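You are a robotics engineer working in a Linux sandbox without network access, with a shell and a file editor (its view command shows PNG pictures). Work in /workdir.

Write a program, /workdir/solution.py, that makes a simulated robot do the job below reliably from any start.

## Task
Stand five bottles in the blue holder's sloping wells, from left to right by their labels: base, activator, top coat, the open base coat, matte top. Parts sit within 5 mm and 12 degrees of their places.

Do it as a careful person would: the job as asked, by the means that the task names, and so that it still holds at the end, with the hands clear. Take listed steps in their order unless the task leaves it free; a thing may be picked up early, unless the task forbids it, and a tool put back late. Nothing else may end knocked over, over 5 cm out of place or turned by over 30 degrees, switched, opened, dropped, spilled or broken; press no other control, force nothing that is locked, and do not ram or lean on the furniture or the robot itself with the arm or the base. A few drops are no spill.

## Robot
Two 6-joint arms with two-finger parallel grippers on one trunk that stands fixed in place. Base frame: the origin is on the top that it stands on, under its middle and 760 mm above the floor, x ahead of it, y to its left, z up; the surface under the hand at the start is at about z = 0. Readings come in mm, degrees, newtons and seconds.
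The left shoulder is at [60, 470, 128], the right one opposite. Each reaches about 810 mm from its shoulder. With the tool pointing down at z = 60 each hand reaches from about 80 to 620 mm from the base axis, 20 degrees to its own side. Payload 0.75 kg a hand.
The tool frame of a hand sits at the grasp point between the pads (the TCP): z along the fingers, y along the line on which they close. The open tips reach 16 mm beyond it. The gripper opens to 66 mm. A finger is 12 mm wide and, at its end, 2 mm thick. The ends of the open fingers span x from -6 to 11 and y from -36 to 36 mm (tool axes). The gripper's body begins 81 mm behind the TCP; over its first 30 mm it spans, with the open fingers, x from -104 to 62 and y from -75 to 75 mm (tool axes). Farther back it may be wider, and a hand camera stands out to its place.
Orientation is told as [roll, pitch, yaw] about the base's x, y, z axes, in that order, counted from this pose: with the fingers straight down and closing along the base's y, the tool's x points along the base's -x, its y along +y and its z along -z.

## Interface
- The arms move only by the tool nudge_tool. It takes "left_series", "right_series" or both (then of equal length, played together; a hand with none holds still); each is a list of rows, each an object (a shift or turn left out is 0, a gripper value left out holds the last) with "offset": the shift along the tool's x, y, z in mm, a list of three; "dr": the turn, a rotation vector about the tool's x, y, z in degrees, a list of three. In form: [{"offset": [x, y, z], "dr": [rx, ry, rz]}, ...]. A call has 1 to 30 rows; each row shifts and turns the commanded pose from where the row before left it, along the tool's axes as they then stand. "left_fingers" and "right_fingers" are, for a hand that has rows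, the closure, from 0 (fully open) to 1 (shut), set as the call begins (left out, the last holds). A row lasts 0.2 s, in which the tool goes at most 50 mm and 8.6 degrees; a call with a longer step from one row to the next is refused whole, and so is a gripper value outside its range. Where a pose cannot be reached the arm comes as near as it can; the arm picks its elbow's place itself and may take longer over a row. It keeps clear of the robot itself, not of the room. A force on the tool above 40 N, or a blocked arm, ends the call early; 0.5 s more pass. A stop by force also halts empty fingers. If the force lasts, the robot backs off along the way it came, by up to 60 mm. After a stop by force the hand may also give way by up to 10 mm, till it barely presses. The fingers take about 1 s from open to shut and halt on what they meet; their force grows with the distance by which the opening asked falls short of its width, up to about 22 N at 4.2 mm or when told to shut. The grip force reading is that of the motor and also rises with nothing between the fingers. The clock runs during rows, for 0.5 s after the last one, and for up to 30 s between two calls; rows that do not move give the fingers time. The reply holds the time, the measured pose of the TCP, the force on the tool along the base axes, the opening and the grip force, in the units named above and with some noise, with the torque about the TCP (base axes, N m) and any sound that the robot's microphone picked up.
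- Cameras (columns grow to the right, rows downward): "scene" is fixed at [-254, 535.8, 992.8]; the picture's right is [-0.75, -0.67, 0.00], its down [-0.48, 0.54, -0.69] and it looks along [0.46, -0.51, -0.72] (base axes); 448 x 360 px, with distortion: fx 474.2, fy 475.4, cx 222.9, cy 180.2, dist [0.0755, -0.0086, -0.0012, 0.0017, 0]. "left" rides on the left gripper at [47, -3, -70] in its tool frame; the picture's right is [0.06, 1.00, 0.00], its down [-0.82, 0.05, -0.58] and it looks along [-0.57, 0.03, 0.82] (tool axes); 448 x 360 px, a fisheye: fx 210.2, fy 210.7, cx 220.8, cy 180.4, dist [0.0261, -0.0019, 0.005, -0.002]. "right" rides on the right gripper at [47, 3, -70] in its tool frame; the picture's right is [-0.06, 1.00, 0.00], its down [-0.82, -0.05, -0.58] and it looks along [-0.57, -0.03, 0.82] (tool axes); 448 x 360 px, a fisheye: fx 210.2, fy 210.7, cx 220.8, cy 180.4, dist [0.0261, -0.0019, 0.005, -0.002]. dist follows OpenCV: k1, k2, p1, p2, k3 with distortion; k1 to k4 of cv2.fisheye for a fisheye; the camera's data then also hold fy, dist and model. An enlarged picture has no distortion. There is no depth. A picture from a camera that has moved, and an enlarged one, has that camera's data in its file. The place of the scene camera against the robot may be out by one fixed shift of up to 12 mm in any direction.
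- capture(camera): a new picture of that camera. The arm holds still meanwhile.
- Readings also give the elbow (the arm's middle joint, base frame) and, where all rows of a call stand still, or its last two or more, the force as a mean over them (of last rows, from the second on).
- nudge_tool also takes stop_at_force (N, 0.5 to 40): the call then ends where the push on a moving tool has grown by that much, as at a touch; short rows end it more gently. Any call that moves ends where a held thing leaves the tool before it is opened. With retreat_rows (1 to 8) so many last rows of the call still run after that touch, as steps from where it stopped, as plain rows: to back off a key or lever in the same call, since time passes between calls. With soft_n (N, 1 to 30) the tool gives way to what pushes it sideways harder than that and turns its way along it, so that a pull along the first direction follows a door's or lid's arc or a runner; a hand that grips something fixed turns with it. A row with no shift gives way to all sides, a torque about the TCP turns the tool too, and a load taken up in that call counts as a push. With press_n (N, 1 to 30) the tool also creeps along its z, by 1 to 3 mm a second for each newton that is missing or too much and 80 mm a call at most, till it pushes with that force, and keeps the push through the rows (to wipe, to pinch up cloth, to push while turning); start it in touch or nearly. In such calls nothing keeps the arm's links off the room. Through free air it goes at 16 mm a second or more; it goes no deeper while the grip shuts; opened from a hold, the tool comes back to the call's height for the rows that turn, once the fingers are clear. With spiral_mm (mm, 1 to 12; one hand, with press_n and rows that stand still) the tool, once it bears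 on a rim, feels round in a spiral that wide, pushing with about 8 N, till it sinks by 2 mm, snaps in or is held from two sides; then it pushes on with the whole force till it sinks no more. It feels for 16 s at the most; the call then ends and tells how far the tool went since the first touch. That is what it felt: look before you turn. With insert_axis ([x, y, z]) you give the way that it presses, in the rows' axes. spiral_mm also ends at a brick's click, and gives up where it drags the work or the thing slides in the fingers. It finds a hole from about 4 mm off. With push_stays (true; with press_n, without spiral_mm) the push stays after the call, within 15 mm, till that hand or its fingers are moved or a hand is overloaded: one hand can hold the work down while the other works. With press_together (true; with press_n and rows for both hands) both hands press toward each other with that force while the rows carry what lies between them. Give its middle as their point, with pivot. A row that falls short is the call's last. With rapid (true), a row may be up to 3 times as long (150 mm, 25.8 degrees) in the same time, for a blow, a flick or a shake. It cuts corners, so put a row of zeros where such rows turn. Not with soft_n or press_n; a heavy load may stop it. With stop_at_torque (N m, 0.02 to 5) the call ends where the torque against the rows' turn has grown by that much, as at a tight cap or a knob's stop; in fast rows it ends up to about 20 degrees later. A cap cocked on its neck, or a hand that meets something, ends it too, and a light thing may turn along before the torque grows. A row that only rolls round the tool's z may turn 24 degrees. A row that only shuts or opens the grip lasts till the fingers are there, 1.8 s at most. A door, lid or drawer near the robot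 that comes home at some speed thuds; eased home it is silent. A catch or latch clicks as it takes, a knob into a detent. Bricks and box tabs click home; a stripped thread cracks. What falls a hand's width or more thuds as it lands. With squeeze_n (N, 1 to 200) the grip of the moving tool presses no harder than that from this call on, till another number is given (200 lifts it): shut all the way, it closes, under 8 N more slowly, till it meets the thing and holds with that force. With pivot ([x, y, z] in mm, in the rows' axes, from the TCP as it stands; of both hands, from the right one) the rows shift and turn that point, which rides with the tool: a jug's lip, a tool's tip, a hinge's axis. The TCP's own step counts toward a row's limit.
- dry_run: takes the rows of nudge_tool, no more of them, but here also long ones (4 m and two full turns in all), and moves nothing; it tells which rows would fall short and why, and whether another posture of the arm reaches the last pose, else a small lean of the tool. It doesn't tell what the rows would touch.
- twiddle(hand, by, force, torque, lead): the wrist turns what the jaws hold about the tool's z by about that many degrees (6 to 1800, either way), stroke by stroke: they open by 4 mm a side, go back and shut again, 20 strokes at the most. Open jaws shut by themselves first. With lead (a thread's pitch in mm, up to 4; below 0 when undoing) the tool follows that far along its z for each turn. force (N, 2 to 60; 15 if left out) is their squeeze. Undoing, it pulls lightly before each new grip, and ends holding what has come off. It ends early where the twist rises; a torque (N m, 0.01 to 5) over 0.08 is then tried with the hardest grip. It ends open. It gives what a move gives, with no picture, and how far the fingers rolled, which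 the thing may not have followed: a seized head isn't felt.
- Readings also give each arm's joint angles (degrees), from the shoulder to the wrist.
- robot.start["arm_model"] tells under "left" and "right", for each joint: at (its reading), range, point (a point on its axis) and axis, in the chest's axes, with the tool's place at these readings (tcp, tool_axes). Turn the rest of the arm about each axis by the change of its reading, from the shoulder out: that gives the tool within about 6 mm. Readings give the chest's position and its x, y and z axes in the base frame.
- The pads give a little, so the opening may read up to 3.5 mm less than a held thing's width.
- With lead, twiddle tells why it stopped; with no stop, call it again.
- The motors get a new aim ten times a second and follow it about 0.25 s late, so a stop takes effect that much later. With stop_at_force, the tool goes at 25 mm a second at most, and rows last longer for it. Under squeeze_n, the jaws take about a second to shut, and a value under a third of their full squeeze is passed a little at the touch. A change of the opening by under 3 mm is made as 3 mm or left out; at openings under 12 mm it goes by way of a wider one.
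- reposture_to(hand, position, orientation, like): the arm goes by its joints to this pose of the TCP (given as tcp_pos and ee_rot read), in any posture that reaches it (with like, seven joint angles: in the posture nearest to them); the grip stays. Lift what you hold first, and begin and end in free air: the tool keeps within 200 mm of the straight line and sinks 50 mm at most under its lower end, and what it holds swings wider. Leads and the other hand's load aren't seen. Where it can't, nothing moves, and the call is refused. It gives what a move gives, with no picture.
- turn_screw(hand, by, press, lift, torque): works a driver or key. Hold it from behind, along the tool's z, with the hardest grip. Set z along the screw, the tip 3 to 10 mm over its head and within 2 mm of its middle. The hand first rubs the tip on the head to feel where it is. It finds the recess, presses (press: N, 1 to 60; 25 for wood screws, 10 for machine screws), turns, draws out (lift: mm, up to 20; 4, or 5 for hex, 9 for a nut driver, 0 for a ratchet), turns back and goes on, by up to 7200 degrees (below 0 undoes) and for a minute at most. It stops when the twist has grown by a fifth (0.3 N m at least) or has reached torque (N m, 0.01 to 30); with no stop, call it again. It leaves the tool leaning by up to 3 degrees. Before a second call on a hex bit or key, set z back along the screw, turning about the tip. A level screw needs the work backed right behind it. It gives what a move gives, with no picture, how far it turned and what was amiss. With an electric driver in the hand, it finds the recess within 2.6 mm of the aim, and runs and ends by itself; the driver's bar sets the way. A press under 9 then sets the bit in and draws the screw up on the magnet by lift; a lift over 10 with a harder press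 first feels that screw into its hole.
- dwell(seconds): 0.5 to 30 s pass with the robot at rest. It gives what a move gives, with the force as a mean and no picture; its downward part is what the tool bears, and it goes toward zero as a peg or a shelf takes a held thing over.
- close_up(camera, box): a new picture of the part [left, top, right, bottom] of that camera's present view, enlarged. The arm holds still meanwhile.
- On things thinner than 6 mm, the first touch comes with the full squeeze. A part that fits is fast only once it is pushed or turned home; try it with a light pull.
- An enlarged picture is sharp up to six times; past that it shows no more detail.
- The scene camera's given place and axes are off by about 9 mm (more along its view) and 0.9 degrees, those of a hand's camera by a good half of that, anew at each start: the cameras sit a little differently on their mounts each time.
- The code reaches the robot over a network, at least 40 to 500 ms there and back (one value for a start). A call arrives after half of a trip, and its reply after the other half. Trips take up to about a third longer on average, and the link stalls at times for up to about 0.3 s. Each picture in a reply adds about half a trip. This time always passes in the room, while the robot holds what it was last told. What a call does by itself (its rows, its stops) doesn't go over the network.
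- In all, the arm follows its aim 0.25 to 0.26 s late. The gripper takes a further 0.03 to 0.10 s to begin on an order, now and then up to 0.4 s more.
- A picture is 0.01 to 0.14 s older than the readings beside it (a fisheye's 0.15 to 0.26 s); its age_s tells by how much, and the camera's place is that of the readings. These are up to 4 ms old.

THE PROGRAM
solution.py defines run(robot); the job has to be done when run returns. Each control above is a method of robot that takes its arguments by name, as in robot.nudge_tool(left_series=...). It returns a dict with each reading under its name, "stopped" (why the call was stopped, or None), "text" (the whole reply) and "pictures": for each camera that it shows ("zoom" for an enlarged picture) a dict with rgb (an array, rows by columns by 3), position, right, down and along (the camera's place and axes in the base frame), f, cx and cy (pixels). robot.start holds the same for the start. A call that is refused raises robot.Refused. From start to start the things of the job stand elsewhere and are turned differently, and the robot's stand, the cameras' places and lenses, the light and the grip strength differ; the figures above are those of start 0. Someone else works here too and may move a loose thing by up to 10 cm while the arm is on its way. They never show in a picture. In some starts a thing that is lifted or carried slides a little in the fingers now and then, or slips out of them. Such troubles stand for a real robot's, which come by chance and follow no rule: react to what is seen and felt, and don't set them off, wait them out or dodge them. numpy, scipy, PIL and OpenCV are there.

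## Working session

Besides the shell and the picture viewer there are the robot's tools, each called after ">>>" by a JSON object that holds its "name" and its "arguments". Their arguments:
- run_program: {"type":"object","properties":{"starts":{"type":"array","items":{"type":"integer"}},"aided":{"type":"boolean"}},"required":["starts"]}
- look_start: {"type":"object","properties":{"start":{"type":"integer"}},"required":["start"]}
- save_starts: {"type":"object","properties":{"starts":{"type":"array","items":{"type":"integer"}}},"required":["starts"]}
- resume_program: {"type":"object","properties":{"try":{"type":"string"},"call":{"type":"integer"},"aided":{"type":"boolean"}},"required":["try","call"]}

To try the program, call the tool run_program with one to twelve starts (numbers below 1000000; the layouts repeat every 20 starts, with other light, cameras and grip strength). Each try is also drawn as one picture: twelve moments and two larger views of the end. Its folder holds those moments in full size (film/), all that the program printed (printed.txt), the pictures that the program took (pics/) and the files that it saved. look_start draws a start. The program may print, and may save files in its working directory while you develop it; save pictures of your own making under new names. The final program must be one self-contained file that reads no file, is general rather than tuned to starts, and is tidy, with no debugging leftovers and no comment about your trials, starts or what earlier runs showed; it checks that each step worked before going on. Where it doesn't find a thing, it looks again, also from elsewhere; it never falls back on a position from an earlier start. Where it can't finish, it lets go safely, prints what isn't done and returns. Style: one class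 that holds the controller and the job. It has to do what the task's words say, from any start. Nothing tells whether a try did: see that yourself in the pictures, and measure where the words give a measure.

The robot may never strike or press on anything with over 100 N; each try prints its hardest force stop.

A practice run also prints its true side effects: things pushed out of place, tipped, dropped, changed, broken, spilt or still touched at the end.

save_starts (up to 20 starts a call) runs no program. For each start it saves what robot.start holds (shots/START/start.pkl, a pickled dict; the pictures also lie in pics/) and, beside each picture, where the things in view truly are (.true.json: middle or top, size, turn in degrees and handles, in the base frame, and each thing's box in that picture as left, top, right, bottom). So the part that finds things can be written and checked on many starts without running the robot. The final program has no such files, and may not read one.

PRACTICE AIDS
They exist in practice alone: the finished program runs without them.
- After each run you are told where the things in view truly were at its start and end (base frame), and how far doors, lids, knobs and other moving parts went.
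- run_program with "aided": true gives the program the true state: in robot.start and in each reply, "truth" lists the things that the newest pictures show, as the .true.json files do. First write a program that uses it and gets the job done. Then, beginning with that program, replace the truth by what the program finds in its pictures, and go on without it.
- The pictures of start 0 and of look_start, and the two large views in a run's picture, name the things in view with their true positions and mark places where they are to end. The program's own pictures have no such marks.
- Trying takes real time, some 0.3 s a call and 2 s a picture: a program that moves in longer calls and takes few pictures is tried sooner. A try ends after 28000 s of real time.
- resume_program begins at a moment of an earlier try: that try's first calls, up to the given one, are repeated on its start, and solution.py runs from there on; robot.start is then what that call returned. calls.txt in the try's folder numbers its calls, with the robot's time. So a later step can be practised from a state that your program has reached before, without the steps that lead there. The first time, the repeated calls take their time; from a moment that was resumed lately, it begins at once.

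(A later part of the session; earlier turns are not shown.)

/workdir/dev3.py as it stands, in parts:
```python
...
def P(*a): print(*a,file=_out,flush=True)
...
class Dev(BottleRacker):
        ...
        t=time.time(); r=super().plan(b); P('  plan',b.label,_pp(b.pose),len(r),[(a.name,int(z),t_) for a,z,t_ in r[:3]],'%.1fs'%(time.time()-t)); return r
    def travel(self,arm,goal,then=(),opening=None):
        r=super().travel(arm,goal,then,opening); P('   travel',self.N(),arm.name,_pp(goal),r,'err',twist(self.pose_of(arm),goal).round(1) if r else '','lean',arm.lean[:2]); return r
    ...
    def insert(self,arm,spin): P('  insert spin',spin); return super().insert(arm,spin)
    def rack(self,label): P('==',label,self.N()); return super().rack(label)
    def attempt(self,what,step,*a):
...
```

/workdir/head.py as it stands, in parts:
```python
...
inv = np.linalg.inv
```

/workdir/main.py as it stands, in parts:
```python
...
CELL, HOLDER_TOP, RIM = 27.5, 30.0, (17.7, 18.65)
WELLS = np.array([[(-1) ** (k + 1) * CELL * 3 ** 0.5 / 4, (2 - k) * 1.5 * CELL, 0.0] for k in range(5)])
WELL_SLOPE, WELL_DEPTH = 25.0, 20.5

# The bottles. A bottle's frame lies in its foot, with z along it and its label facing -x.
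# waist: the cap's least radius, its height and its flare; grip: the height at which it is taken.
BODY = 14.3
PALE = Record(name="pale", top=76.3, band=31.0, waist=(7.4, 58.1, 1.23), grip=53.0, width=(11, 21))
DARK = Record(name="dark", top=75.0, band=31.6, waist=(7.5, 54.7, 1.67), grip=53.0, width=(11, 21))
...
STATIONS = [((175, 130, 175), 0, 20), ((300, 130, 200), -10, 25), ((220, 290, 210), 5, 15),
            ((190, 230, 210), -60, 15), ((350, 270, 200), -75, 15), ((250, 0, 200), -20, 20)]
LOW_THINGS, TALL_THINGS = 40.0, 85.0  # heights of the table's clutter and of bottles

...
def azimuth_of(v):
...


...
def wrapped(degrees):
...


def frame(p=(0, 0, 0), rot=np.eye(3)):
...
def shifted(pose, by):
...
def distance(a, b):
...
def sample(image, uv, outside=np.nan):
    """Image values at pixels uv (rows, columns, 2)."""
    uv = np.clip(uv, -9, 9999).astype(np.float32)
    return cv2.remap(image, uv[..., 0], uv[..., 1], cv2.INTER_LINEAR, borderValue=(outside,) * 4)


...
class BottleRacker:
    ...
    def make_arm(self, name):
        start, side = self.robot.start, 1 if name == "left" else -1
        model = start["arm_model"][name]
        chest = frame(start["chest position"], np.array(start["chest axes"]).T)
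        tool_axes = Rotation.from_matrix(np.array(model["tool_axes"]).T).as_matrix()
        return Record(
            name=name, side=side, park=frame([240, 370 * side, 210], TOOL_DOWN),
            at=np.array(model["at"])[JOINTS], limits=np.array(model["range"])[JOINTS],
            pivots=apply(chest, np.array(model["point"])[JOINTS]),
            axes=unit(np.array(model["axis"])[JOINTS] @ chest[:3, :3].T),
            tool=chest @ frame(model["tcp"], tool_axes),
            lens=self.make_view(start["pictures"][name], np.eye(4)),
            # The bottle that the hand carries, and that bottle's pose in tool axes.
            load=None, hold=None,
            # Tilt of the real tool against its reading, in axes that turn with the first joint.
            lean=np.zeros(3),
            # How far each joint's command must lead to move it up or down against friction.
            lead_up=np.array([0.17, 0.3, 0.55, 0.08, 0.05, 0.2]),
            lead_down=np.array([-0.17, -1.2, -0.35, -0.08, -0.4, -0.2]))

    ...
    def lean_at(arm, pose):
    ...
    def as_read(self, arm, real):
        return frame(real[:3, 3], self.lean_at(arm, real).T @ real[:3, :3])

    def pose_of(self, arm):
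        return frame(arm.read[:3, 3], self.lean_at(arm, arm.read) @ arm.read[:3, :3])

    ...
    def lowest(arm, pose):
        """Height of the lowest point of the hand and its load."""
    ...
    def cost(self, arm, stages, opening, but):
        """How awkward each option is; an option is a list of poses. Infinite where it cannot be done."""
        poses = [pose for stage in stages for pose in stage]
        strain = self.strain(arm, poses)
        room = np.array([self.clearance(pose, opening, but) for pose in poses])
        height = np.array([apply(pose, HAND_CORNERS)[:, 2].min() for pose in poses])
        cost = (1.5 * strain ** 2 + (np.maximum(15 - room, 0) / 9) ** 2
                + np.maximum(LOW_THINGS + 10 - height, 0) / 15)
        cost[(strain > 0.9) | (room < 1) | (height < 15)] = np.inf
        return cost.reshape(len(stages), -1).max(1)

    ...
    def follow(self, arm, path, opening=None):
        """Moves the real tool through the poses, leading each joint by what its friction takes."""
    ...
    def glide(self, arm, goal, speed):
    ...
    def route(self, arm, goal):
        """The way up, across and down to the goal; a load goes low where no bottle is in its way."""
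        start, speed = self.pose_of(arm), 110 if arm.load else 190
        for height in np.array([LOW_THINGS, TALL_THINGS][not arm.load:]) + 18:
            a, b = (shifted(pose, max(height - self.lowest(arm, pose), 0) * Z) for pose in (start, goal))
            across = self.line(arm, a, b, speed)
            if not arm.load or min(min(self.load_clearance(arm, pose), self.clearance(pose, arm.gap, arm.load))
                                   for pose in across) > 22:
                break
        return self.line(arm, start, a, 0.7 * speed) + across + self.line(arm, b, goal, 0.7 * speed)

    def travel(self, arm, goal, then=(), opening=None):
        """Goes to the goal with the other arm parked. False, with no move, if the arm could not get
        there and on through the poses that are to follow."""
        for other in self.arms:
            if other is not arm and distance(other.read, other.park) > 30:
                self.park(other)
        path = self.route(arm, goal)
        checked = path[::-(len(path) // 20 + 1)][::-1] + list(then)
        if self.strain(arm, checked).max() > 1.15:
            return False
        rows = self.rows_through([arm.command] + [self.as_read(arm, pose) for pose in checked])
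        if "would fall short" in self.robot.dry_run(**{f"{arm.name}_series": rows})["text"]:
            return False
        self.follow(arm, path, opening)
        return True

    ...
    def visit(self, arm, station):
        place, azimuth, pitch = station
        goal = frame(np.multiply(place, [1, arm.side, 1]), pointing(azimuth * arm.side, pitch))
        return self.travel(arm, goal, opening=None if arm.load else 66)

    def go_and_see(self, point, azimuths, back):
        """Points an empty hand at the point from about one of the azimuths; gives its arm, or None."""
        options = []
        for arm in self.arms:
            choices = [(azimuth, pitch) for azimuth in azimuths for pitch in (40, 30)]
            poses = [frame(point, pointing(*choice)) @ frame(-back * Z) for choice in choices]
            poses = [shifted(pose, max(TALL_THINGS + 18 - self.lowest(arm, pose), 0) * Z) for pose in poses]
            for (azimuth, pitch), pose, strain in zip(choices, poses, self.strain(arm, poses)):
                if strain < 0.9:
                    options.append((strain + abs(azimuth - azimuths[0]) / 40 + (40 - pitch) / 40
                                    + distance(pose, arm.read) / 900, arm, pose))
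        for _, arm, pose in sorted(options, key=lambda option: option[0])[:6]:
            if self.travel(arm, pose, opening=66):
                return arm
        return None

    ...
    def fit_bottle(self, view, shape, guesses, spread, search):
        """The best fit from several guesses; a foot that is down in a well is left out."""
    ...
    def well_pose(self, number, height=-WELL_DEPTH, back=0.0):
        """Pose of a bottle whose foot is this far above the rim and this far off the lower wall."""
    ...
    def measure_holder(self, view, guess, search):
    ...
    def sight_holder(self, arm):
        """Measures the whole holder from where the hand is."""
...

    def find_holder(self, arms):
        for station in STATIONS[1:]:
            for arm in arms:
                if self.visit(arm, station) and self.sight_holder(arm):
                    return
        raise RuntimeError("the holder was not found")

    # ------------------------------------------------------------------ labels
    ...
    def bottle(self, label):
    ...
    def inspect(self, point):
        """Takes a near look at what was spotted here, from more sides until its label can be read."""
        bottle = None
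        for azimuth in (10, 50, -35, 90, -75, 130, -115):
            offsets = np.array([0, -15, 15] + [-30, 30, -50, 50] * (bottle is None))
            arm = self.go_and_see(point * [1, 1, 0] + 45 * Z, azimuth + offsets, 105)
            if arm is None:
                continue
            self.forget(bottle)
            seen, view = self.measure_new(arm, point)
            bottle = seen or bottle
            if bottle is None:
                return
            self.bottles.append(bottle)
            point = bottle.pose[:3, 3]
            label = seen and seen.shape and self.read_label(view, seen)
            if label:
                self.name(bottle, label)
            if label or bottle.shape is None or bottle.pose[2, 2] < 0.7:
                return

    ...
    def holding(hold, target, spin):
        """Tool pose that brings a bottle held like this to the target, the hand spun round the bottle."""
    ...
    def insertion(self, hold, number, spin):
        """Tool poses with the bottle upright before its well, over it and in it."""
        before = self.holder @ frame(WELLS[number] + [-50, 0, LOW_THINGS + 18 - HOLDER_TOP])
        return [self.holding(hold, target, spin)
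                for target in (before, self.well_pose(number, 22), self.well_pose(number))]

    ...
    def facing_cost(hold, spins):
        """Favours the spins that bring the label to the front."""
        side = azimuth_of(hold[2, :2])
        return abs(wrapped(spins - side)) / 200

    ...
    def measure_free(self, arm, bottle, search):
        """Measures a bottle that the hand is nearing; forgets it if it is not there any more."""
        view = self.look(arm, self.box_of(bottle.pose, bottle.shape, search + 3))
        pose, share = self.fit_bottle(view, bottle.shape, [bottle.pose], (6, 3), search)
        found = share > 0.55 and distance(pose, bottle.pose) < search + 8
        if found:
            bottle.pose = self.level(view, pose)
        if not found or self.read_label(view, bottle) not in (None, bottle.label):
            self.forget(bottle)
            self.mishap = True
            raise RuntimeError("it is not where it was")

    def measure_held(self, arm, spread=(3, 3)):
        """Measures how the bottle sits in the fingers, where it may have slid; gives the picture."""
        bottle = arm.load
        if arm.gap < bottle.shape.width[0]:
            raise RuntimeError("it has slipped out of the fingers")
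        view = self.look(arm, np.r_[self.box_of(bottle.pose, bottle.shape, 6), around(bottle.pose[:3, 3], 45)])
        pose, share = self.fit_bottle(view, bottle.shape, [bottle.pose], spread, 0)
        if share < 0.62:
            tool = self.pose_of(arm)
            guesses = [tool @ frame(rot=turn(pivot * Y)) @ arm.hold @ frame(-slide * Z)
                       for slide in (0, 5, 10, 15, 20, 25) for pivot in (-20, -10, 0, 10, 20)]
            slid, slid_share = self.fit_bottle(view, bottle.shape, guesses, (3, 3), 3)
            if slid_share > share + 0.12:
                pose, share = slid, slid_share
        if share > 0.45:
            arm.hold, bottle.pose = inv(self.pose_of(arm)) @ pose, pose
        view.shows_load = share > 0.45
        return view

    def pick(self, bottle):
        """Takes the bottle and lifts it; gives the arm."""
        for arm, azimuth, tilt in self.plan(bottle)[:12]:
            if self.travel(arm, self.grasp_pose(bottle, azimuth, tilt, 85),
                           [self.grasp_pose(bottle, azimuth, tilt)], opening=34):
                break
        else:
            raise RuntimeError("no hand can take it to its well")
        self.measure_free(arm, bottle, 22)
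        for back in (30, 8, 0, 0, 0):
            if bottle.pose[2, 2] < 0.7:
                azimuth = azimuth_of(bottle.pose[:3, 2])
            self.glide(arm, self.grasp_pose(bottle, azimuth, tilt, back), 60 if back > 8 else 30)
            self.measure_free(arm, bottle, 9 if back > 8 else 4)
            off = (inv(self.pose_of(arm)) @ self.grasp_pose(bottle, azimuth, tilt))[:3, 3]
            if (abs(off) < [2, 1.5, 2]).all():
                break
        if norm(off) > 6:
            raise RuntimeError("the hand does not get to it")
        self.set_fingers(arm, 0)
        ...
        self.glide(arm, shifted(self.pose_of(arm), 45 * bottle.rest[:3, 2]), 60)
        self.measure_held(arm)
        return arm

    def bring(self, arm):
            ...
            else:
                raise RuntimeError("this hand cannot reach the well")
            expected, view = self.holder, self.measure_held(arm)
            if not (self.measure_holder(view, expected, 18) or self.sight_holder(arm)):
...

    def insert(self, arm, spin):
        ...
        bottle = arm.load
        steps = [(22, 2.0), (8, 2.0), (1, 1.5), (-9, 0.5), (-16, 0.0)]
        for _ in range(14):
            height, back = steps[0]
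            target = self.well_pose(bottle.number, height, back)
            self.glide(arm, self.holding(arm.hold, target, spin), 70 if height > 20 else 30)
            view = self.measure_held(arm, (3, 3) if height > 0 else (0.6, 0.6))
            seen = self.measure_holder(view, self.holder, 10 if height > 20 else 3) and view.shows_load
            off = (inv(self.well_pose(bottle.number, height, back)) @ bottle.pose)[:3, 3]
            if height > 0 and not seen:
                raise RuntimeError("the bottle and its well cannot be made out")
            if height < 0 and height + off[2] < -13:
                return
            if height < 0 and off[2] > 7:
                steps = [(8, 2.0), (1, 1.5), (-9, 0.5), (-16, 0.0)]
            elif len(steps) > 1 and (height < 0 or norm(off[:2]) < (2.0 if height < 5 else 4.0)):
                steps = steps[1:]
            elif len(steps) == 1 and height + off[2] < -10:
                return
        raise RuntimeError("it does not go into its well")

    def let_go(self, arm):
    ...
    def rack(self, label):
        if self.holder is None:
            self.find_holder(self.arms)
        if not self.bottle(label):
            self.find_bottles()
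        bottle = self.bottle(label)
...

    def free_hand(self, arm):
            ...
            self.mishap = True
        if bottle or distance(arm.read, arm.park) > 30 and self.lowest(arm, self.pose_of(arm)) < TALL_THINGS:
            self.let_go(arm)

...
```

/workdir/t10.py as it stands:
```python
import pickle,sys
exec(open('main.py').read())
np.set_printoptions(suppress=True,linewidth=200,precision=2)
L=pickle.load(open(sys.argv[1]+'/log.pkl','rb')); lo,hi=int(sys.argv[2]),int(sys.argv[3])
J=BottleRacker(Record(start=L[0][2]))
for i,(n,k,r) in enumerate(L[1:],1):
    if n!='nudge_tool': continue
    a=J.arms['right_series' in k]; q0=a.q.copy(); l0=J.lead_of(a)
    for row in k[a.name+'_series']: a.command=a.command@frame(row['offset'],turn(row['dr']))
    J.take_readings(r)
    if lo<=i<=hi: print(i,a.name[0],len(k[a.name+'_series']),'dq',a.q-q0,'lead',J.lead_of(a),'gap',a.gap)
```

View /workdir/v/a.png

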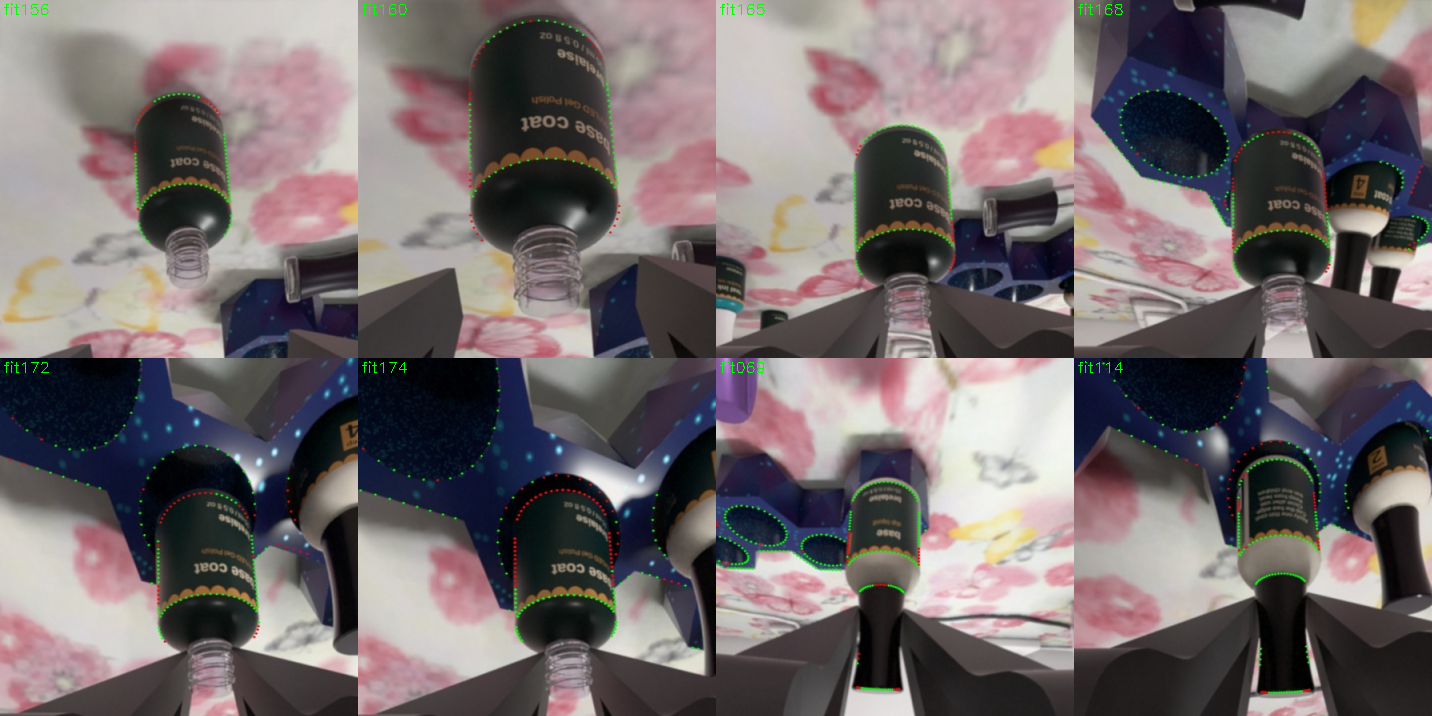

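```bash
cd /workdir && python3 t10.py runs/012_start300 30 40 && python3 - <<'E'
s=open('main.py').read()
def rep(a,b,n=1):
    global s
    assert s.count(a)==n,(a,s.count(a))
    s=s.replace(a,b)
rep('''    uv = np.clip(uv, -9, 9999).astype(np.float32)
''','''    if not uv.size:
        return np.zeros(uv.shape[:2] + image.shape[2:])
    uv = np.clip(np.nan_to_num(uv, nan=-9), -9, 9999).astype(np.float32)
''')
rep('''            lean=np.zeros(3),
''','''            lean=np.zeros(3),
            # What has to be added to the hand's place to agree with the other hand.
            shift=np.zeros(3),
''')
rep("return frame(real[:3, 3], self.lean_at(arm, real).T @ real[:3, :3])","return frame(real[:3, 3] - arm.shift, self.lean_at(arm, real).T @ real[:3, :3])")
rep("return frame(arm.read[:3, 3], self.lean_at(arm, arm.read) @ arm.read[:3, :3])","return frame(arm.read[:3, 3] + arm.shift, self.lean_at(arm, arm.read) @ arm.read[:3, :3])")
rep('''LOW_THINGS, TALL_THINGS = 40.0, 85.0  # heights of the table's clutter and of bottles''','''OVER_CLUTTER, OVER_BOTTLES = 60.0, 108.0  # heights that safely clear the table's low things, and bottles''')
rep("np.maximum(LOW_THINGS + 10 - height, 0) / 15","np.maximum(OVER_CLUTTER - 10 - height, 0) / 15")
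rep("for height in np.array([LOW_THINGS, TALL_THINGS][not arm.load:]) + 18:","for height in (OVER_CLUTTER, OVER_BOTTLES)[not arm.load:]:")
rep("max(TALL_THINGS + 18 - self.lowest(arm, pose), 0)","max(OVER_BOTTLES - self.lowest(arm, pose), 0)")
rep("LOW_THINGS + 18 - HOLDER_TOP","OVER_CLUTTER - HOLDER_TOP")
rep("self.lowest(arm, self.pose_of(arm)) < TALL_THINGS","self.lowest(arm, self.pose_of(arm)) < DARK.top + 10")
rep("def travel(self, arm, goal, then=(), opening=None):","def travel(self, arm, goal, then=(), opening=66):")
rep("distance(other.read, other.park) > 30","distance(self.pose_of(other), other.park) > 30")
rep("        self.follow(arm, path, opening)\n        return True","        self.follow(arm, path, None if arm.load else opening)\n        return True")
rep("return self.travel(arm, goal, opening=None if arm.load else 66)","return self.travel(arm, goal)")
rep("if self.travel(arm, pose, opening=66):","if self.travel(arm, pose):")
rep('''    def go_and_see(self, point, azimuths, back):
        """Points an empty hand at the point from about one of the azimuths; gives its arm, or None."""
        options = []
        for arm in self.arms:''','''    def go_and_see(self, arms, point, azimuths, back):
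        """Points a hand at the point from one of the azimuths, the first if it can; gives its arm, or None."""
        options = []
        for arm in arms:''')
rep("self.go_and_see(point * [1, 1, 0]","self.go_and_see(self.arms, point * [1, 1, 0]")
rep('''    def find_holder(self, arms):
        for station in STATIONS[1:]:
            for arm in arms:
                if self.visit(arm, station) and self.sight_holder(arm):
                    return
        raise RuntimeError("the holder was not found")
''','''    def face_holder(self, arm):
        """Measures the holder from in front of the place where it was last seen."""
        azimuths = azimuth_of(self.holder[:3, 0]) - arm.side * np.array([0, 15, 30, 45])
        return bool(self.go_and_see([arm], self.holder[:3, 3], azimuths, 130)) and self.sight_holder(arm)

    def find_holder(self, arms):
        for station in STATIONS[1:]:
            for arm in arms:
                if self.visit(arm, station) and self.sight_holder(arm):
                    return
        raise RuntimeError("the holder was not found")

    def align_arms(self):
        """Lets both hands measure the holder, so that they agree about places from then on."""
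        places = [self.holder[:3, 3] for arm in self.arms if self.face_holder(arm)]
        if len(places) == 2 and norm(places[0] - places[1]) < 30:
            for arm, place in zip(self.arms, places):
                arm.shift = np.mean(places, 0) - place
            self.holder = shifted(self.holder, self.arms[1].shift)
''')
rep('''            self.find_holder(self.arms)
        if not self.bottle(label):''','''            self.find_holder(self.arms)
            self.align_arms()
        if not self.bottle(label):''')
rep("distance(arm.read, arm.park) > 30 and self.lowest","self.lowest")
rep("(abs(off) < [2, 1.5, 2]).all()","(abs(off) < [2.6, 1.6, 2.6]).all()")
rep("return abs(wrapped(spins - side)) / 200","return abs(wrapped(spins - side)) / 150")
rep('''        steps = [(22, 2.0), (8, 2.0), (1, 1.5), (-9, 0.5), (-16, 0.0)]
        for _ in range(14):
            height, back = steps[0]
            target = self.well_pose(bottle.number, height, back)
            self.glide(arm, self.holding(arm.hold, target, spin), 70 if height > 20 else 30)
            view = self.measure_held(arm, (3, 3) if height > 0 else (0.6, 0.6))
            seen = self.measure_holder(view, self.holder, 10 if height > 20 else 3) and view.shows_load
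            off = (inv(self.well_pose(bottle.number, height, back)) @ bottle.pose)[:3, 3]
            if height > 0 and not seen:
                raise RuntimeError("the bottle and its well cannot be made out")
            if height < 0 and height + off[2] < -13:
                return
            if height < 0 and off[2] > 7:
                steps = [(8, 2.0), (1, 1.5), (-9, 0.5), (-16, 0.0)]
            elif len(steps) > 1 and (height < 0 or norm(off[:2]) < (2.0 if height < 5 else 4.0)):
                steps = steps[1:]
            elif len(steps) == 1 and height + off[2] < -10:
                return
        raise RuntimeError("it does not go into its well")
''','''        step = 0
        for _ in range(16):
            height, back, slack = DESCENT[step]
            target = self.well_pose(bottle.number, height, back)
            self.glide(arm, self.holding(arm.hold, target, spin), 30 if step else 70)
            view = self.measure_held(arm, (1.5, 0.8) if height > 10 else (0.6, 0.3))
            seen = self.measure_holder(view, self.holder, 3 if step else 14) and view.shows_load
            if height > 5 and not seen:
                raise RuntimeError("the bottle and its well cannot be made out")
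            off = (inv(self.well_pose(bottle.number, height, back)) @ bottle.pose)[:3, 3]
            if height + off[2] < -12:
                return
            if height < 0 and off[2] > 7:
                step = 2
            elif norm(off[:2]) < slack:
                step = min(step + 1, len(DESCENT) - 1)
        raise RuntimeError("it does not go into its well")
''')
rep('''WELL_SLOPE, WELL_DEPTH = 25.0, 20.5
''','''WELL_SLOPE, WELL_DEPTH = 25.0, 20.5
# Steps into a well: the foot's height over the rim, its distance from the lower wall, and how far
# it may be off before the next step.
DESCENT = [(33, 2, 15), (20, 2, 5), (8, 2, 3.5), (1, 1.5, 2.2), (-9, 0.5, 9), (-16, 0, 9)]
''')
rep("for target in (before, self.well_pose(number, 22), self.well_pose(number))]","for target in (before, self.well_pose(number, DESCENT[0][0]), self.well_pose(number))]")
rep("def measure_held(self, arm, spread=(3, 3)):","def measure_held(self, arm, spread):")
rep("        self.measure_held(arm)\n        return arm","        self.measure_held(arm, (3, 3))\n        return arm")
rep("expected, view = self.holder, self.measure_held(arm)","expected, view = self.holder, self.measure_held(arm, (1.5, 0.8))")
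rep('''        pose, share = self.fit_bottle(view, bottle.shape, [bottle.pose], (6, 3), search)
''','''        pose, share = self.fit_bottle(view, bottle.shape, [bottle.pose], (6, search / 12), search)
''')
open('main.py','w').write(s)
s=open('dev3.py').read()
rep("def travel(self,arm,goal,then=(),opening=None):","def travel(self,arm,goal,then=(),opening=66):")
rep("    def rack(self,label)","    def align_arms(self): super().align_arms(); P('  shift',self.arms[0].shift,[a.lean for a in self.arms])\n    def rack(self,label)")
open('dev3.py','w').write(s)
E
python3 t9.py | head -8; cat main.py dev3.py > solution.py; python3 -c "import solution; print(solution.run)"
```

```text
31 r 19 dq [ -0.64  44.39 -67.69  15.72  60.39  34.95] lead [-0.31  0.31 -0.4   0.46  0.25  0.11] gap 66.0
35 r 13 dq [  1.71  -6.12  12.88  -7.21 -30.6  -30.44] lead [-0.37 -1.38  0.32  0.35 -0.39 -0.28] gap 66.0
39 r 11 dq [-12.56 -15.03  16.83  21.06 -25.8  -52.98] lead [-0.21 -1.09  0.31  0.4  -0.44 -0.08] gap 66.0
 0 l   40 t36 s-16 f  11 0.0/0.0 c 13/46 | r    8 t48 s 24 f  -4 0.0/0.2 c 13/12 | r   40 t42 s  8 f   3 0.1/0.2 c 46/14 | r    8 t42 s 24 f  13 0.1/0.3 c 73/10 | r   24 t42 s-16 f   6 0.0/0.0 c120/16
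 1 l   40 t42 s -8 f   1 0.0/0.0 c 18/48 | r    0 t48 s 24 f   2 0.0/0.2 c 39/12 | r   40 t42 s  8 f  -4 0.0/0.2 c 42/14 | r    8 t42 s 24 f  17 0.1/0.3 c 88/10 | r   24 t42 s -8 f   1 0.0/0.0 c116/16
 2 l   16 t42 s -8 f   6 0.0/0.0 c 17/44 | r    0 t48 s 24 f  -3 0.0/0.2 c 40/12 | r   40 t42 s  8 f   1 0.1/0.2 c 31/14 | r    8 t42 s 24 f   9 0.0/0.3 c105/10 | r   16 t42 s  0 f   2 0.0/0.0 c121/16
 3 l   24 t42 s -8 f   2 0.0/0.0 c 15/34 | r   16 t48 s 24 f   9 0.1/0.2 c 41/12 | r   32 t42 s  8 f  -4 0.0/0.2 c 27/14 | r    8 t42 s 24 f  24 0.1/0.3 c117/10 | r   24 t42 s  0 f   4 0.0/0.0 c114/16
 4 l   32 t42 s  0 f   5 0.0/0.0 c 20/44 | r   16 t42 s 24 f   2 0.0/0.1 c 45/12 | r   24 t42 s  8 f   5 0.0/0.0 c 22/14 | r    0 t42 s 24 f  21 0.0/0.5 c 63/10 | r   16 t42 s  0 f   4 0.0/0.0 c127/16
 5 l   24 t42 s -8 f   2 0.0/0.0 c 17/40 | r   16 t48 s 24 f   0 0.2/0.2 c 19/12 | r   40 t42 s  8 f  -0 0.1/0.2 c 59/14 | r    8 t42 s 24 f  15 0.1/0.3 c 75/10 | r   24 t42 s-16 f   3 0.0/0.0 c132/16
 6 l   48 t42 s -8 f   3 0.2/0.0 c 15/37 | r   16 t48 s 24 f  19 0.2/0.2 c 40/12 | r   40 t42 s  8 f  16 0.1/0.2 c 52/14 | r    8 t42 s 24 f  17 0.1/0.3 c 78/10 | r   24 t42 s -8 f   4 0.0/0.0 c129/16
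 7 l   16 t42 s -8 f  21 0.0/0.1 c 13/39 | l   16 t42 s 24 f   4 0.0/0.0 c 57/12 | l   40 t42 s  8 f  -3 0.0/0.0 c 38/14 | l    8 t42 s 16 f   1 0.0/0.5 c100/ 8 | l    0 t42 s -8 f  -3 0.0/0.0 c136/16
<function run at 0x7f96ff37d080>
```

>>> {"name": "run_program", "arguments": {"starts": [301,307,310]}}

```text
start 301: the program ran to its end; ended at 401 s after 293 calls; force stops 0; side effects: none; picture: runs/013_start301/film.png
truly, at the start (base frame, mm): dip base bottle middle [218.0, 113.0, 26.0], turned -41.0 degrees; activator bottle middle [222.0, -78.0, 26.0], turned -112.0 degrees; top coat bottle middle [309.0, 154.0, 26.0], turned -62.0 degrees; base coat gel bottle middle [290.0, -150.0, 26.0], turned -89.0 degrees; matte top coat bottle middle [215.0, 6.0, 26.0], turned -57.0 degrees; top coat brush cap middle [309.0, 154.0, 42.0], turned -62.0 degrees; lilac powder lid middle [325.0, 225.0, 28.0], turned -75.0 degrees; white powder lid middle [415.0, 235.0, 28.0], turned -65.0 degrees; activator brush cap middle [222.0, -78.0, 42.0], turned -112.0 degrees; lilac powder jar middle [325.0, 225.0, 15.0], turned -75.0 degrees; base coat gel brush cap middle [345.0, -58.0, 9.0], turned 18.0 degrees; white powder jar middle [415.0, 235.0, 15.0], turned -65.0 degrees; green-stand nail tip middle [311.0, -245.0, 36.0], turned -20.0 degrees; gold-stand nail tip middle [236.0, -216.0, 36.0], turned -28.0 degrees; matte top coat brush cap middle [215.0, 6.0, 40.0], turned -57.0 degrees; glitter finger rest middle [319.0, 2.0, 11.0], turned -90.0 degrees
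truly, at the end (base frame, mm): dip base bottle middle [398.0, 79.0, 35.0], turned -93.0 degrees; activator bottle middle [422.0, 38.0, 35.0], turned -90.0 degrees; top coat bottle middle [399.0, -3.0, 35.0], turned -93.0 degrees; base coat gel bottle middle [423.0, -43.0, 35.0], turned -78.0 degrees; matte top coat bottle middle [400.0, -85.0, 35.0], turned 14.0 degrees; blue-stand nail tip middle [246.0, -335.0, 36.0], turned 5.0 degrees; silver-stand nail tip middle [229.0, -275.0, 36.0], turned -10.0 degrees; black-stand nail tip middle [326.0, -310.0, 36.0], turned 10.0 degrees; blue tip stand middle [245.0, -335.0, 18.0], turned 5.0 degrees; sanding bit middle [315.0, 441.0, 23.0], turned to 0.0 degrees (shut 0.0, open 360.0); emery board middle [215.0, 430.0, 2.0], turned -87.0 degrees; green-stand nail tip middle [311.0, -245.0, 36.0], turned -20.0 degrees; buffing block middle [235.0, 265.0, 13.0], turned -102.0 degrees; silver tip stand middle [228.0, -275.0, 18.0], turned -10.0 degrees; black tip stand middle [325.0, -310.0, 18.0], turned 10.0 degrees; dip tray middle [325.0, 325.0, 8.0], turned -10.0 degrees
truly, parts that move: sanding bit turns from 0 (shut) to 360 (open) degrees: 0 at the start, 0 to 0 on the way, 0 at the end; drill switch slides from 0 (shut) to 8 (open) mm: -0 at the start, -0 to -0 on the way, -0 at the end
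base: the bottle and its well cannot be made out
    at call 71
base: the bottle and its well cannot be made out
    at call 94
   SLID activator 156 [5.  2.  1.5] [-8.  -3.4]
matte top: the holder was not found
    at call 252
All five bottles are in.

start 307: the program ran to its end; ended at 476 s after 365 calls; force stops 0; side effects: none; picture: runs/013_start307/film.png
truly, at the start (base frame, mm): dip base bottle middle [221.0, 181.0, 26.0], turned -45.0 degrees; activator bottle middle [206.0, 17.0, 26.0], turned -94.0 degrees; top coat bottle middle [314.0, 243.0, 26.0], turned -61.0 degrees; base coat gel bottle middle [264.0, -51.0, 26.0], turned -97.0 degrees; matte top coat bottle middle [212.0, 114.0, 26.0], turned -85.0 degrees; activator brush cap middle [206.0, 17.0, 42.0], turned -94.0 degrees; base coat gel brush cap middle [330.0, 32.0, 9.0], turned 11.0 degrees; matte top coat brush cap middle [212.0, 114.0, 40.0], turned -85.0 degrees; gold-stand nail tip middle [236.0, -116.0, 36.0], turned -28.0 degrees; green-stand nail tip middle [311.0, -145.0, 36.0], turned -20.0 degrees; glitter finger rest middle [319.0, 102.0, 11.0], turned -90.0 degrees; gold tip stand middle [235.0, -115.0, 18.0], turned -28.0 degrees; green tip stand middle [310.0, -145.0, 18.0], turned -20.0 degrees; silver-stand nail tip middle [229.0, -175.0, 36.0], turned -10.0 degrees; dip base brush cap middle [221.0, 181.0, 42.0], turned -45.0 degrees; hexagon bottle holder middle [412.0, 100.0, 15.0], turned -90.0 degrees
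truly, at the end (base frame, mm): dip base bottle middle [403.0, 183.0, 35.0], turned -103.0 degrees; activator bottle middle [417.0, 138.0, 35.0], turned -102.0 degrees; top coat bottle middle [385.0, 102.0, 35.0], turned -103.0 degrees; base coat gel bottle middle [400.0, 59.0, 35.0], turned -101.0 degrees; matte top coat bottle middle [369.0, 23.0, 35.0], turned -100.0 degrees; buffing block middle [235.0, 365.0, 13.0], turned -102.0 degrees; nail art brush middle [215.0, -356.0, 4.0], turned 86.0 degrees; lilac powder lid middle [325.0, 325.0, 28.0], turned -75.0 degrees; blue-stand nail tip middle [246.0, -235.0, 36.0], turned 5.0 degrees; lilac powder jar middle [325.0, 325.0, 15.0], turned -75.0 degrees; dip tray middle [325.0, 425.0, 8.0], turned -10.0 degrees; blue tip stand middle [245.0, -235.0, 18.0], turned 5.0 degrees; black-stand nail tip middle [326.0, -210.0, 36.0], turned 10.0 degrees; white powder lid middle [415.0, 335.0, 28.0], turned -65.0 degrees; silver-stand nail tip middle [229.0, -175.0, 36.0], turned -10.0 degrees; emery board middle [215.0, 530.0, 2.0], turned -87.0 degrees
matte top: the holder was not found
    at call 195
matte top: the holder was not found
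    at call 232
   SLID matte top 262 [ 3.4 -1.4  3.4] [-8.4  3.5]
   SLID matte top 264 [ 1.2 -0.7 -5. ] [-3.   1.6]
matte top: it does not go into its well
    at call 286
matte top: the holder was not found
    at call 326
All five bottles are in.

start 310: the program ran to its end; ended at 668 s after 436 calls; force stops 0; side effects: none; picture: runs/013_start310/film.png
truly, at the start (base frame, mm): dip base bottle middle [219.0, 8.0, 26.0], turned -54.0 degrees; activator bottle middle [220.0, -162.0, 26.0], turned -101.0 degrees; top coat bottle middle [304.0, 49.0, 26.0], turned -58.0 degrees; base coat gel bottle middle [282.0, -220.0, 26.0], turned -99.0 degrees; matte top coat bottle middle [217.0, -88.0, 26.0], turned -75.0 degrees; top coat brush cap middle [304.0, 49.0, 42.0], turned -58.0 degrees; teal marble ink brush cap middle [435.0, -365.0, 40.0], turned -115.0 degrees; lilac powder lid middle [325.0, 125.0, 28.0], turned -75.0 degrees; dip base brush cap middle [219.0, 8.0, 42.0], turned -54.0 degrees; white powder lid middle [415.0, 135.0, 28.0], turned -65.0 degrees; violet marble ink brush cap middle [500.0, -410.0, 40.0], turned -80.0 degrees; lilac powder jar middle [325.0, 125.0, 15.0], turned -75.0 degrees; black marble ink brush cap middle [545.0, -365.0, 40.0], turned -105.0 degrees; teal marble ink bottle middle [435.0, -365.0, 26.0], turned -115.0 degrees; white powder jar middle [415.0, 135.0, 15.0], turned -65.0 degrees; green-stand nail tip middle [311.0, -346.0, 36.0], turned -20.0 degrees
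truly, at the end (base frame, mm): dip base bottle middle [403.0, -18.0, 35.0], turned -91.0 degrees; activator bottle middle [426.0, -59.0, 35.0], turned -85.0 degrees; top coat bottle middle [402.0, -100.0, 35.0], turned -74.0 degrees; base coat gel bottle middle [426.0, -140.0, 35.0], turned -88.0 degrees; matte top coat bottle middle [221.0, -82.0, 26.0], turned -134.0 degrees; silver-stand nail tip middle [229.0, -375.0, 36.0], turned -10.0 degrees; gold-stand nail tip middle [236.0, -316.0, 36.0], turned -28.0 degrees; green-stand nail tip middle [311.0, -346.0, 36.0], turned -20.0 degrees; blue-stand nail tip middle [246.0, -435.0, 36.0], turned 5.0 degrees; black-stand nail tip middle [326.0, -410.0, 36.0], turned 10.0 degrees; silver tip stand middle [228.0, -375.0, 18.0], turned -10.0 degrees; cordless nail drill middle [315.0, 420.0, 23.0], turned -90.0 degrees; gold tip stand middle [235.0, -315.0, 18.0], turned -28.0 degrees; emery board middle [215.0, 330.0, 2.0], turned -87.0 degrees; green tip stand middle [310.0, -345.0, 18.0], turned -20.0 degrees; blue tip stand middle [245.0, -435.0, 18.0], turned 5.0 degrees
truly, parts that move: drill switch slides from 0 (shut) to 8 (open) mm: -0 at the start, -0 to -0 on the way, -0 at the end; sanding bit turns from 0 (shut) to 360 (open) degrees: 0 at the start, 0 to 0 on the way, 0 at the end
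base coat: the bottle and its well cannot be made out
    at call 172
matte top: the holder was not found
    at call 239
matte top: the holder was not found
    at call 276
matte top: the holder was not found
    at call 313
matte top: the holder was not found
    at call 350
matte top: the holder was not found
    at call 391
matte top: the holder was not found
    at call 428
Not in their wells: matte top
```

```bash
cd /workdir && R=runs/013_start301; grep -v -E "colours|read |finger" $R/dev.txt | cut -c1-170 | awk '/== base 4/,/inspect/' ; grep -v -E "colours|read |finger" $R/dev.txt | cut -c1-170 | awk '/travel 6[6-9]/,/FAILED/' | head -20; echo; grep -v -E "colours|read |finger" $R/dev.txt | cut -c1-170 | awk '/travel 15[0-9]/,/== top/' | head -50
```

```text
== base 4
   travel 6 left [300. 130. 200.] ax[ 0.42 -0.07 -0.91] True err [ 1.3 -0.4  0.9  0.   0.2 -0.1] lean [0. 0.]
   spot_holder 7 (array([422., -28.,  30.]), 0)
     holderfit 8 0.92 [-12.5   7.8  14.7  -3.6  -0.7  -0.4] [409.5 -20.2  44.7]
   travel 10 left [324.1  -9.6 133.9] ax[ 0.64 -0.   -0.77] True err [-1.3 -0.9  1.  -0.2  0.1 -0.2] lean [1.53 3.32]
   spot_holder 11 (array([402., -12.,  30.]), 0)
     holderfit 12 0.99 [ 1.7  1.4  2.9  0.2  0.7 -1.4] [403.7 -10.6  32.9]
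   travel 15 right [321.3  -9.  133.4] ax[ 0.64 -0.02 -0.77] True err [ 1.5 -0.7 -1.   0.1  0.2  0.2] lean [0. 0.]
   spot_holder 16 (array([410.,   0.,  30.]), 0)
     holderfit 17 1.00 [ 2.   1.6 -0.8  0.3  0.5  0.6] [412.    1.6  29.2]
  shift [ 4.05  6.02 -1.93] [array([2.01, 2.79, 0.  ]), array([-0.6 ,  0.03,  0.  ])]
   travel 19 right [ 175. -130.  175.] ax[ 0.34  0.   -0.94] True err [-0.  -0.7  3.1 -0.1  0.7 -0.1] lean [-0.6   0.03]
   spots 20 o1.00(288,-154) d0.98(210,2) p0.98(213,113) p0.97(303,152) o0.95(543,-268) o0.76(351,-76) p0.69(213,-82) o0.62(426,-265) o0.56(324,-313)
   travel 23 left [175. 130. 175.] ax[ 0.34  0.   -0.94] True err [-1.2 -0.1 -0.8 -0.2  0.7  0.1] lean [2.01 2.79]
   spots 24 p0.95(309,149) d0.95(216,-1) p0.95(222,-85) o0.93(294,-160) o0.60(240,98)
  inspect 24 [210.    2.   14.3]
   travel 68 left [340.6  77.6 120.5] ax[ 0.67 -0.11 -0.74] True err [ 0.8 -0.8  0.1 -0.  -0.1 -0.2] lean [1.96 3.25]
     fit 69 pale 1 0.63 [ 0.2 -0.1 -0.  -0.1 -0.1  0. ] [344.9  77.9  61.7] ax[-0.  0.  1.]
     holderfit 69 0.90 [-6.2  0.9 -1.9  0.6  0.9 -1.8] [402.7  -4.1  30. ]
     REL [-56.2  -1.4   6.8] [-25.    0.6]
  insert spin -8
    glide 70 err [ 1.3  0.1 -1.3  0.2 -0.1  0. ] F [-2.3, 3.6, -0.3] gap 16.0
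     fit 71 pale 1 0.72 [-0.  -0.   0.  -0.  -0.1  0. ] [403.9  77.1  64.2] ax[ 0.42 -0.01  0.91]
     holderfit 71 0.56 [10.6  7.8  8.5  3.6  0.3  1.9] [414.6   2.7  40.3]
     REL [-4.5 -0.3 33.6] [0.  0.2]
  FAILED base 71
```

```bash
cd /workdir && for s in 301 307 310; do echo $s; grep -E "holderfit|spot_holder" runs/013_start$s/dev.txt | awk '{printf "%s%s:%s ", ($1=="spot_holder"?"S":""),$2,$3}'; echo; done
```

```text
301
S7:(array([422., 8:0.92 S11:(array([402., 12:0.99 S16:(array([410., 17:1.00 69:0.90 71:0.56 92:0.92 94:0.40 115:0.95 117:0.88 119:0.87 121:0.87 123:0.86 125:0.83 127:0.81 130:0.76 146:0.87 148:0.87 150:0.87 152:0.79 154:0.82 156:0.80 158:0.81 161:0.64 176:0.98 178:0.87 180:0.86 182:0.83 184:0.80 186:0.87 188:0.77 191:0.74 206:0.92 208:0.76 210:0.77 212:0.78 214:0.74 216:0.81 218:0.76 221:0.79 236:0.00 S237:None S240:None S243:None S246:None S249:None S252:None 276:0.80 278:0.95 280:0.92 282:0.90 284:0.90 286:0.00 288:0.00 291:0.85 
307
S7:(array([422., 8:0.96 S11:(array([426., 12:0.99 S16:(array([402., 17:0.97 59:0.88 61:0.90 63:0.90 65:0.91 67:0.91 69:0.86 71:0.88 74:0.78 89:0.88 91:0.88 93:0.86 95:0.87 97:0.82 99:0.80 101:0.85 104:0.62 119:0.99 121:0.84 123:0.91 125:0.87 127:0.87 129:0.82 131:0.86 134:0.72 149:0.95 151:0.90 153:0.63 155:0.72 157:0.72 159:0.85 161:0.79 164:0.66 179:0.00 S180:None S183:None S186:None S189:None S192:None S195:None 216:0.00 S217:None S220:None S223:None S226:None S229:None S232:None 254:0.89 256:0.88 258:0.80 260:0.84 262:0.86 264:0.78 266:0.81 268:0.75 270:0.88 272:0.77 274:0.77 276:0.84 278:0.81 280:0.85 282:0.80 284:0.78 286:0.82 310:0.00 S311:None S314:None S317:None S320:None S323:None S326:None 348:1.00 350:0.78 352:0.78 354:0.86 356:0.86 358:0.86 360:0.83 363:0.63 
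310
S7:(array([ 8:0.90 S11:(array([ 12:0.99 S16:(array([ 17:0.99 73:0.92 75:0.85 77:0.84 79:0.85 81:0.88 83:0.84 85:0.82 88:0.79 108:0.83 110:0.89 112:0.80 114:0.92 116:0.79 118:0.74 120:0.81 123:0.55 140:0.99 142:0.89 144:0.83 146:0.78 148:0.77 150:0.70 152:0.72 155:0.70 170:0.92 172:0.59 193:0.88 195:0.65 197:0.77 199:0.65 201:0.65 203:0.80 205:0.76 208:0.72 223:0.00 S224:None S227:None S230:None S233:None S236:None S239:None 260:0.00 S261:None S264:None S267:None S270:None S273:None S276:None 297:0.00 S298:None S301:None S304:None S307:None S310:None S313:None 334:0.00 S335:None S338:None S341:None S344:None S347:None S350:None 375:0.00 S376:None S379:None S382:None S385:None S388:None S391:None 412:0.00 S413:None S416:None S419:None S422:None S425:None S428:None 
```

```bash
cd /workdir && R=runs/013_start301; python3 mont.py v/a.png 4 0.8 $R/fit069.jpg $R/fit071.jpg $R/fit094.jpg $R/fit236.jpg $R/fit286.jpg runs/013_start310/fit172.jpg runs/013_start307/fit262.jpg runs/013_start307/fit272.jpg; grep -v -E "colours|read |finger" $R/dev.txt | cut -c1-170 | awk '/== matte/,/FAILED/' | head -24; grep -v -E "colours|read |finger" $R/dev.txt | cut -c1-170 | awk '/holderfit 146/,/== top/' | head -50
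```

```text
== matte top 221
  plan matte top [207.9   1.8  -1.2] ax[-0. -0.  1.] 113 [('right', 24, 42), ('right', 16, 42), ('right', 32, 42)] 0.6s
   travel 223 right [151.6 -23.2 120.2] ax[ 0.61  0.27 -0.74] True err [ 0.7 -0.1  0.4 -0.3  0.6 -0.1] lean [0.9  0.32]
     fit 224 dark 1 0.86 [-0.1 -1.9  2.2 -0.2  1.6  0. ] [207.7  -0.    1. ] ax[0.03 0.   1.  ]
    glide 225 err [ 0.1  0.3 -0.2 -0.1  0.4 -0. ] F [-0.9, -2.2, -0.3] gap 33.6
     fit 226 dark 1 0.82 [ 0.  -0.1  0.1  0.1 -0.1  0. ] [211.1   0.2   2.9] ax[-0. -0.  1.]
    glide 227 err [-0.4  1.  -0.5 -0.3 -0.1  0.3] F [-0.6, -2.5, 0.4] gap 33.6
     fit 228 dark 1 0.78 [0.2 0.5 0.3 0.1 0.  0. ] [211.2   0.5   3.1] ax[ 0. -0.  1.]
    glide 229 err [-0.1  0.2  0.2 -0.1 -0.2  0.2] F [-0.4, -3.4, -0.3] gap 33.6
     fit 230 dark 1 0.82 [ 0.1 -0.7 -0.2 -0.   0.  -0. ] [211.3  -0.3   2.9] ax[0. 0. 1.]
    glide 232 err [ 0.5  0.1 -1.7 -0.1 -0.2  0.1] F [0.8, 1.1, -2.0] gap 16.2
     fit 233 dark 1 0.89 [ 0.5  1.2  0.5 -0.4  0.4  0. ] [210.9   0.5  49.3] ax[0.01 0.01 1.  ]
   travel 235 right [340.3 -88.4 122.7] ax[ 0.67 -0.07 -0.74] True err [ 1.3 -1.5  0.3  0.  -0.3 -0.3] lean [-0.65  0.01]
     fit 236 dark 1 0.80 [ 1.2 -0.3  0.1 -0.3 -1.6  0. ] [344.8 -87.7  63.9] ax[-0.02  0.01  1.  ]
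     holderfit 236 0.00 [0. 0. 0. 0. 0. 0.] [404.7  -4.4  35. ]
     REL [-58.    1.1   4.8] [-25.3   0.4]
   spot_holder 237 None
   travel 239 right [ 300. -130.  200.] ax[ 0.42  0.07 -0.91] True err [ 0.6  2.1 -2.5 -0.7  0.2 -0.3] lean [-0.65  0.01]
   spot_holder 240 None
   travel 242 right [ 220. -290.  210.] ax[ 0.26 -0.02 -0.97] True err [ 2.2  2.4 -1.9 -0.6 -0.1 -0.4] lean [-0.65  0.01]
   spot_holder 243 None
   travel 245 right [ 190. -230.  210.] ax[ 0.13  0.22 -0.97] True err [-0.4 -1.1 -2.  -0.4  0.4 -0.3] lean [-0.65  0.01]
   spot_holder 246 None
   travel 248 right [ 350. -270.  200.] ax[ 0.07  0.25 -0.97] True err [-0.4 -1.4 -0.7 -0.3 -0.2 -0.4] lean [-0.65  0.01]
     holderfit 146 0.87 [-2.3 -3.1  3.1  0.3 -2.   0.8] [411.3  -4.8  35.1]
     REL [-54.7   5.1   5.5] [-22.    0.5]
  insert spin 32
    glide 147 err [ 1.4 -0.2  0.6  0.  -0.2 -0.3] F [-3.6, -4.6, -1.5] gap 16.0
     fit 148 pale 1 0.72 [-0.2 -0.1  0.5  0.2 -0.3 -0.1] [430.2  35.7  64.3] ax[0.42 0.01 0.91]
     holderfit 148 0.87 [ 2.8  0.5 -2.1  2.7 -1.7  0.5] [411.   -4.7  31.9]
     REL [-4.4  0.2 31. ] [1.7 2.2]
    glide 149 err [-0.8 -0.   6.1  0.5 -0.5  0.3] F [3.3, 4.6, -1.1] gap 16.0
     fit 150 pale 1 0.72 [ 0.1  0.1 -0.2  0.   0.1 -0. ] [426.5  32.6  47.3] ax[0.43 0.01 0.9 ]
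     holderfit 150 0.87 [ 0.7  0.7 -0.8  0.2 -0.6  0.1] [409.3  -7.9  34.2]
     REL [ 0.4 -1.1 14.2] [1.3 0.5]
    glide 151 err [ 0.4 -0.5  2.3 -0.1 -0.4  0.1] F [3.0, 5.5, -0.9] gap 16.0
     fit 152 pale 1 0.63 [ 0.   0.  -0.1 -0.1 -0.   0. ] [420.3  33.3  40.1] ax[0.43 0.01 0.9 ]
     holderfit 152 0.79 [ 0.7 -0.1  0.2 -0.2 -0.3  0.2] [409.3  -8.2  35. ]
     REL [-2.  -0.1  4.7] [ 0.6 -0.3]
    glide 153 err [-0.2 -0.5  0.  -0.1 -0.1 -0. ] F [3.3, 4.1, -1.3] gap 16.0
     fit 154 pale 1 0.62 [ 0.1  0.  -0.2 -0.1  0.   0. ] [418.9  33.2  35.8] ax[0.42 0.01 0.91]
     holderfit 154 0.82 [ 0.   0.2 -0.3 -0.1  0.3 -0. ] [409.1  -7.8  34.7]
     REL [-1.4 -0.5  0.7] [-0.2 -0. ]
    glide 155 err [ 0.1  0.6  2.2  0.3  0.1 -0.1] F [0.6, 1.2, 0.2] gap 16.0
     fit 156 pale 1 0.51 [ 0.3  0.3 -0.5 -0.   0.1  0. ] [416.1  32.7  23. ] ax[0.42 0.02 0.91]
     fit 156 pale 30 0.78 [-11.4  -7.6   1.7  -5.9   9.3   2.4] [420.7  35.2  22.9] ax[ 0.3  -0.06  0.95]
   SLID [5.02 2.04 1.54]
     holderfit 156 0.80 [-0.9  0.8  3.  -2.6  1.4 -1.2] [408.5  -6.9  37.4]
     REL [  5.8   1.4 -10.8] [-8.8 -6.1]
    glide 157 err [-1.8  0.1 -1.1 -0.1  0.4  0.2] F [-2.5, -3.7, -1.1] gap 16.0
     fit 158 pale 1 0.82 [-0. -0.  0. -0.  0.  0.] [416.6  35.6  21.6] ax[ 0.42 -0.    0.91]
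     holderfit 158 0.81 [-2.8 -1.4  0.4 -0.5 -1.2  1.3] [406.6  -6.5  35.4]
     REL [  4.8   0.6 -13. ] [ 0.8 -1.1]
    glide 160 err [ 1.   1.2 -0.2 -0.  -0.2 -0.3] F [4.1, 5.1, 0.5] gap 29.8
     holderfit 161 0.64 [-1.7  0.7  0.1  0.1  0.6  0.1] [404.2  -5.5  35.9]
     fit 161 pale 1 0.90 [ 1.5  0.1 -1.6  0.9 -0.1 -0.4] [408.6  35.8  15.5] ax[ 0.42 -0.01  0.91]
== top coat 161
```

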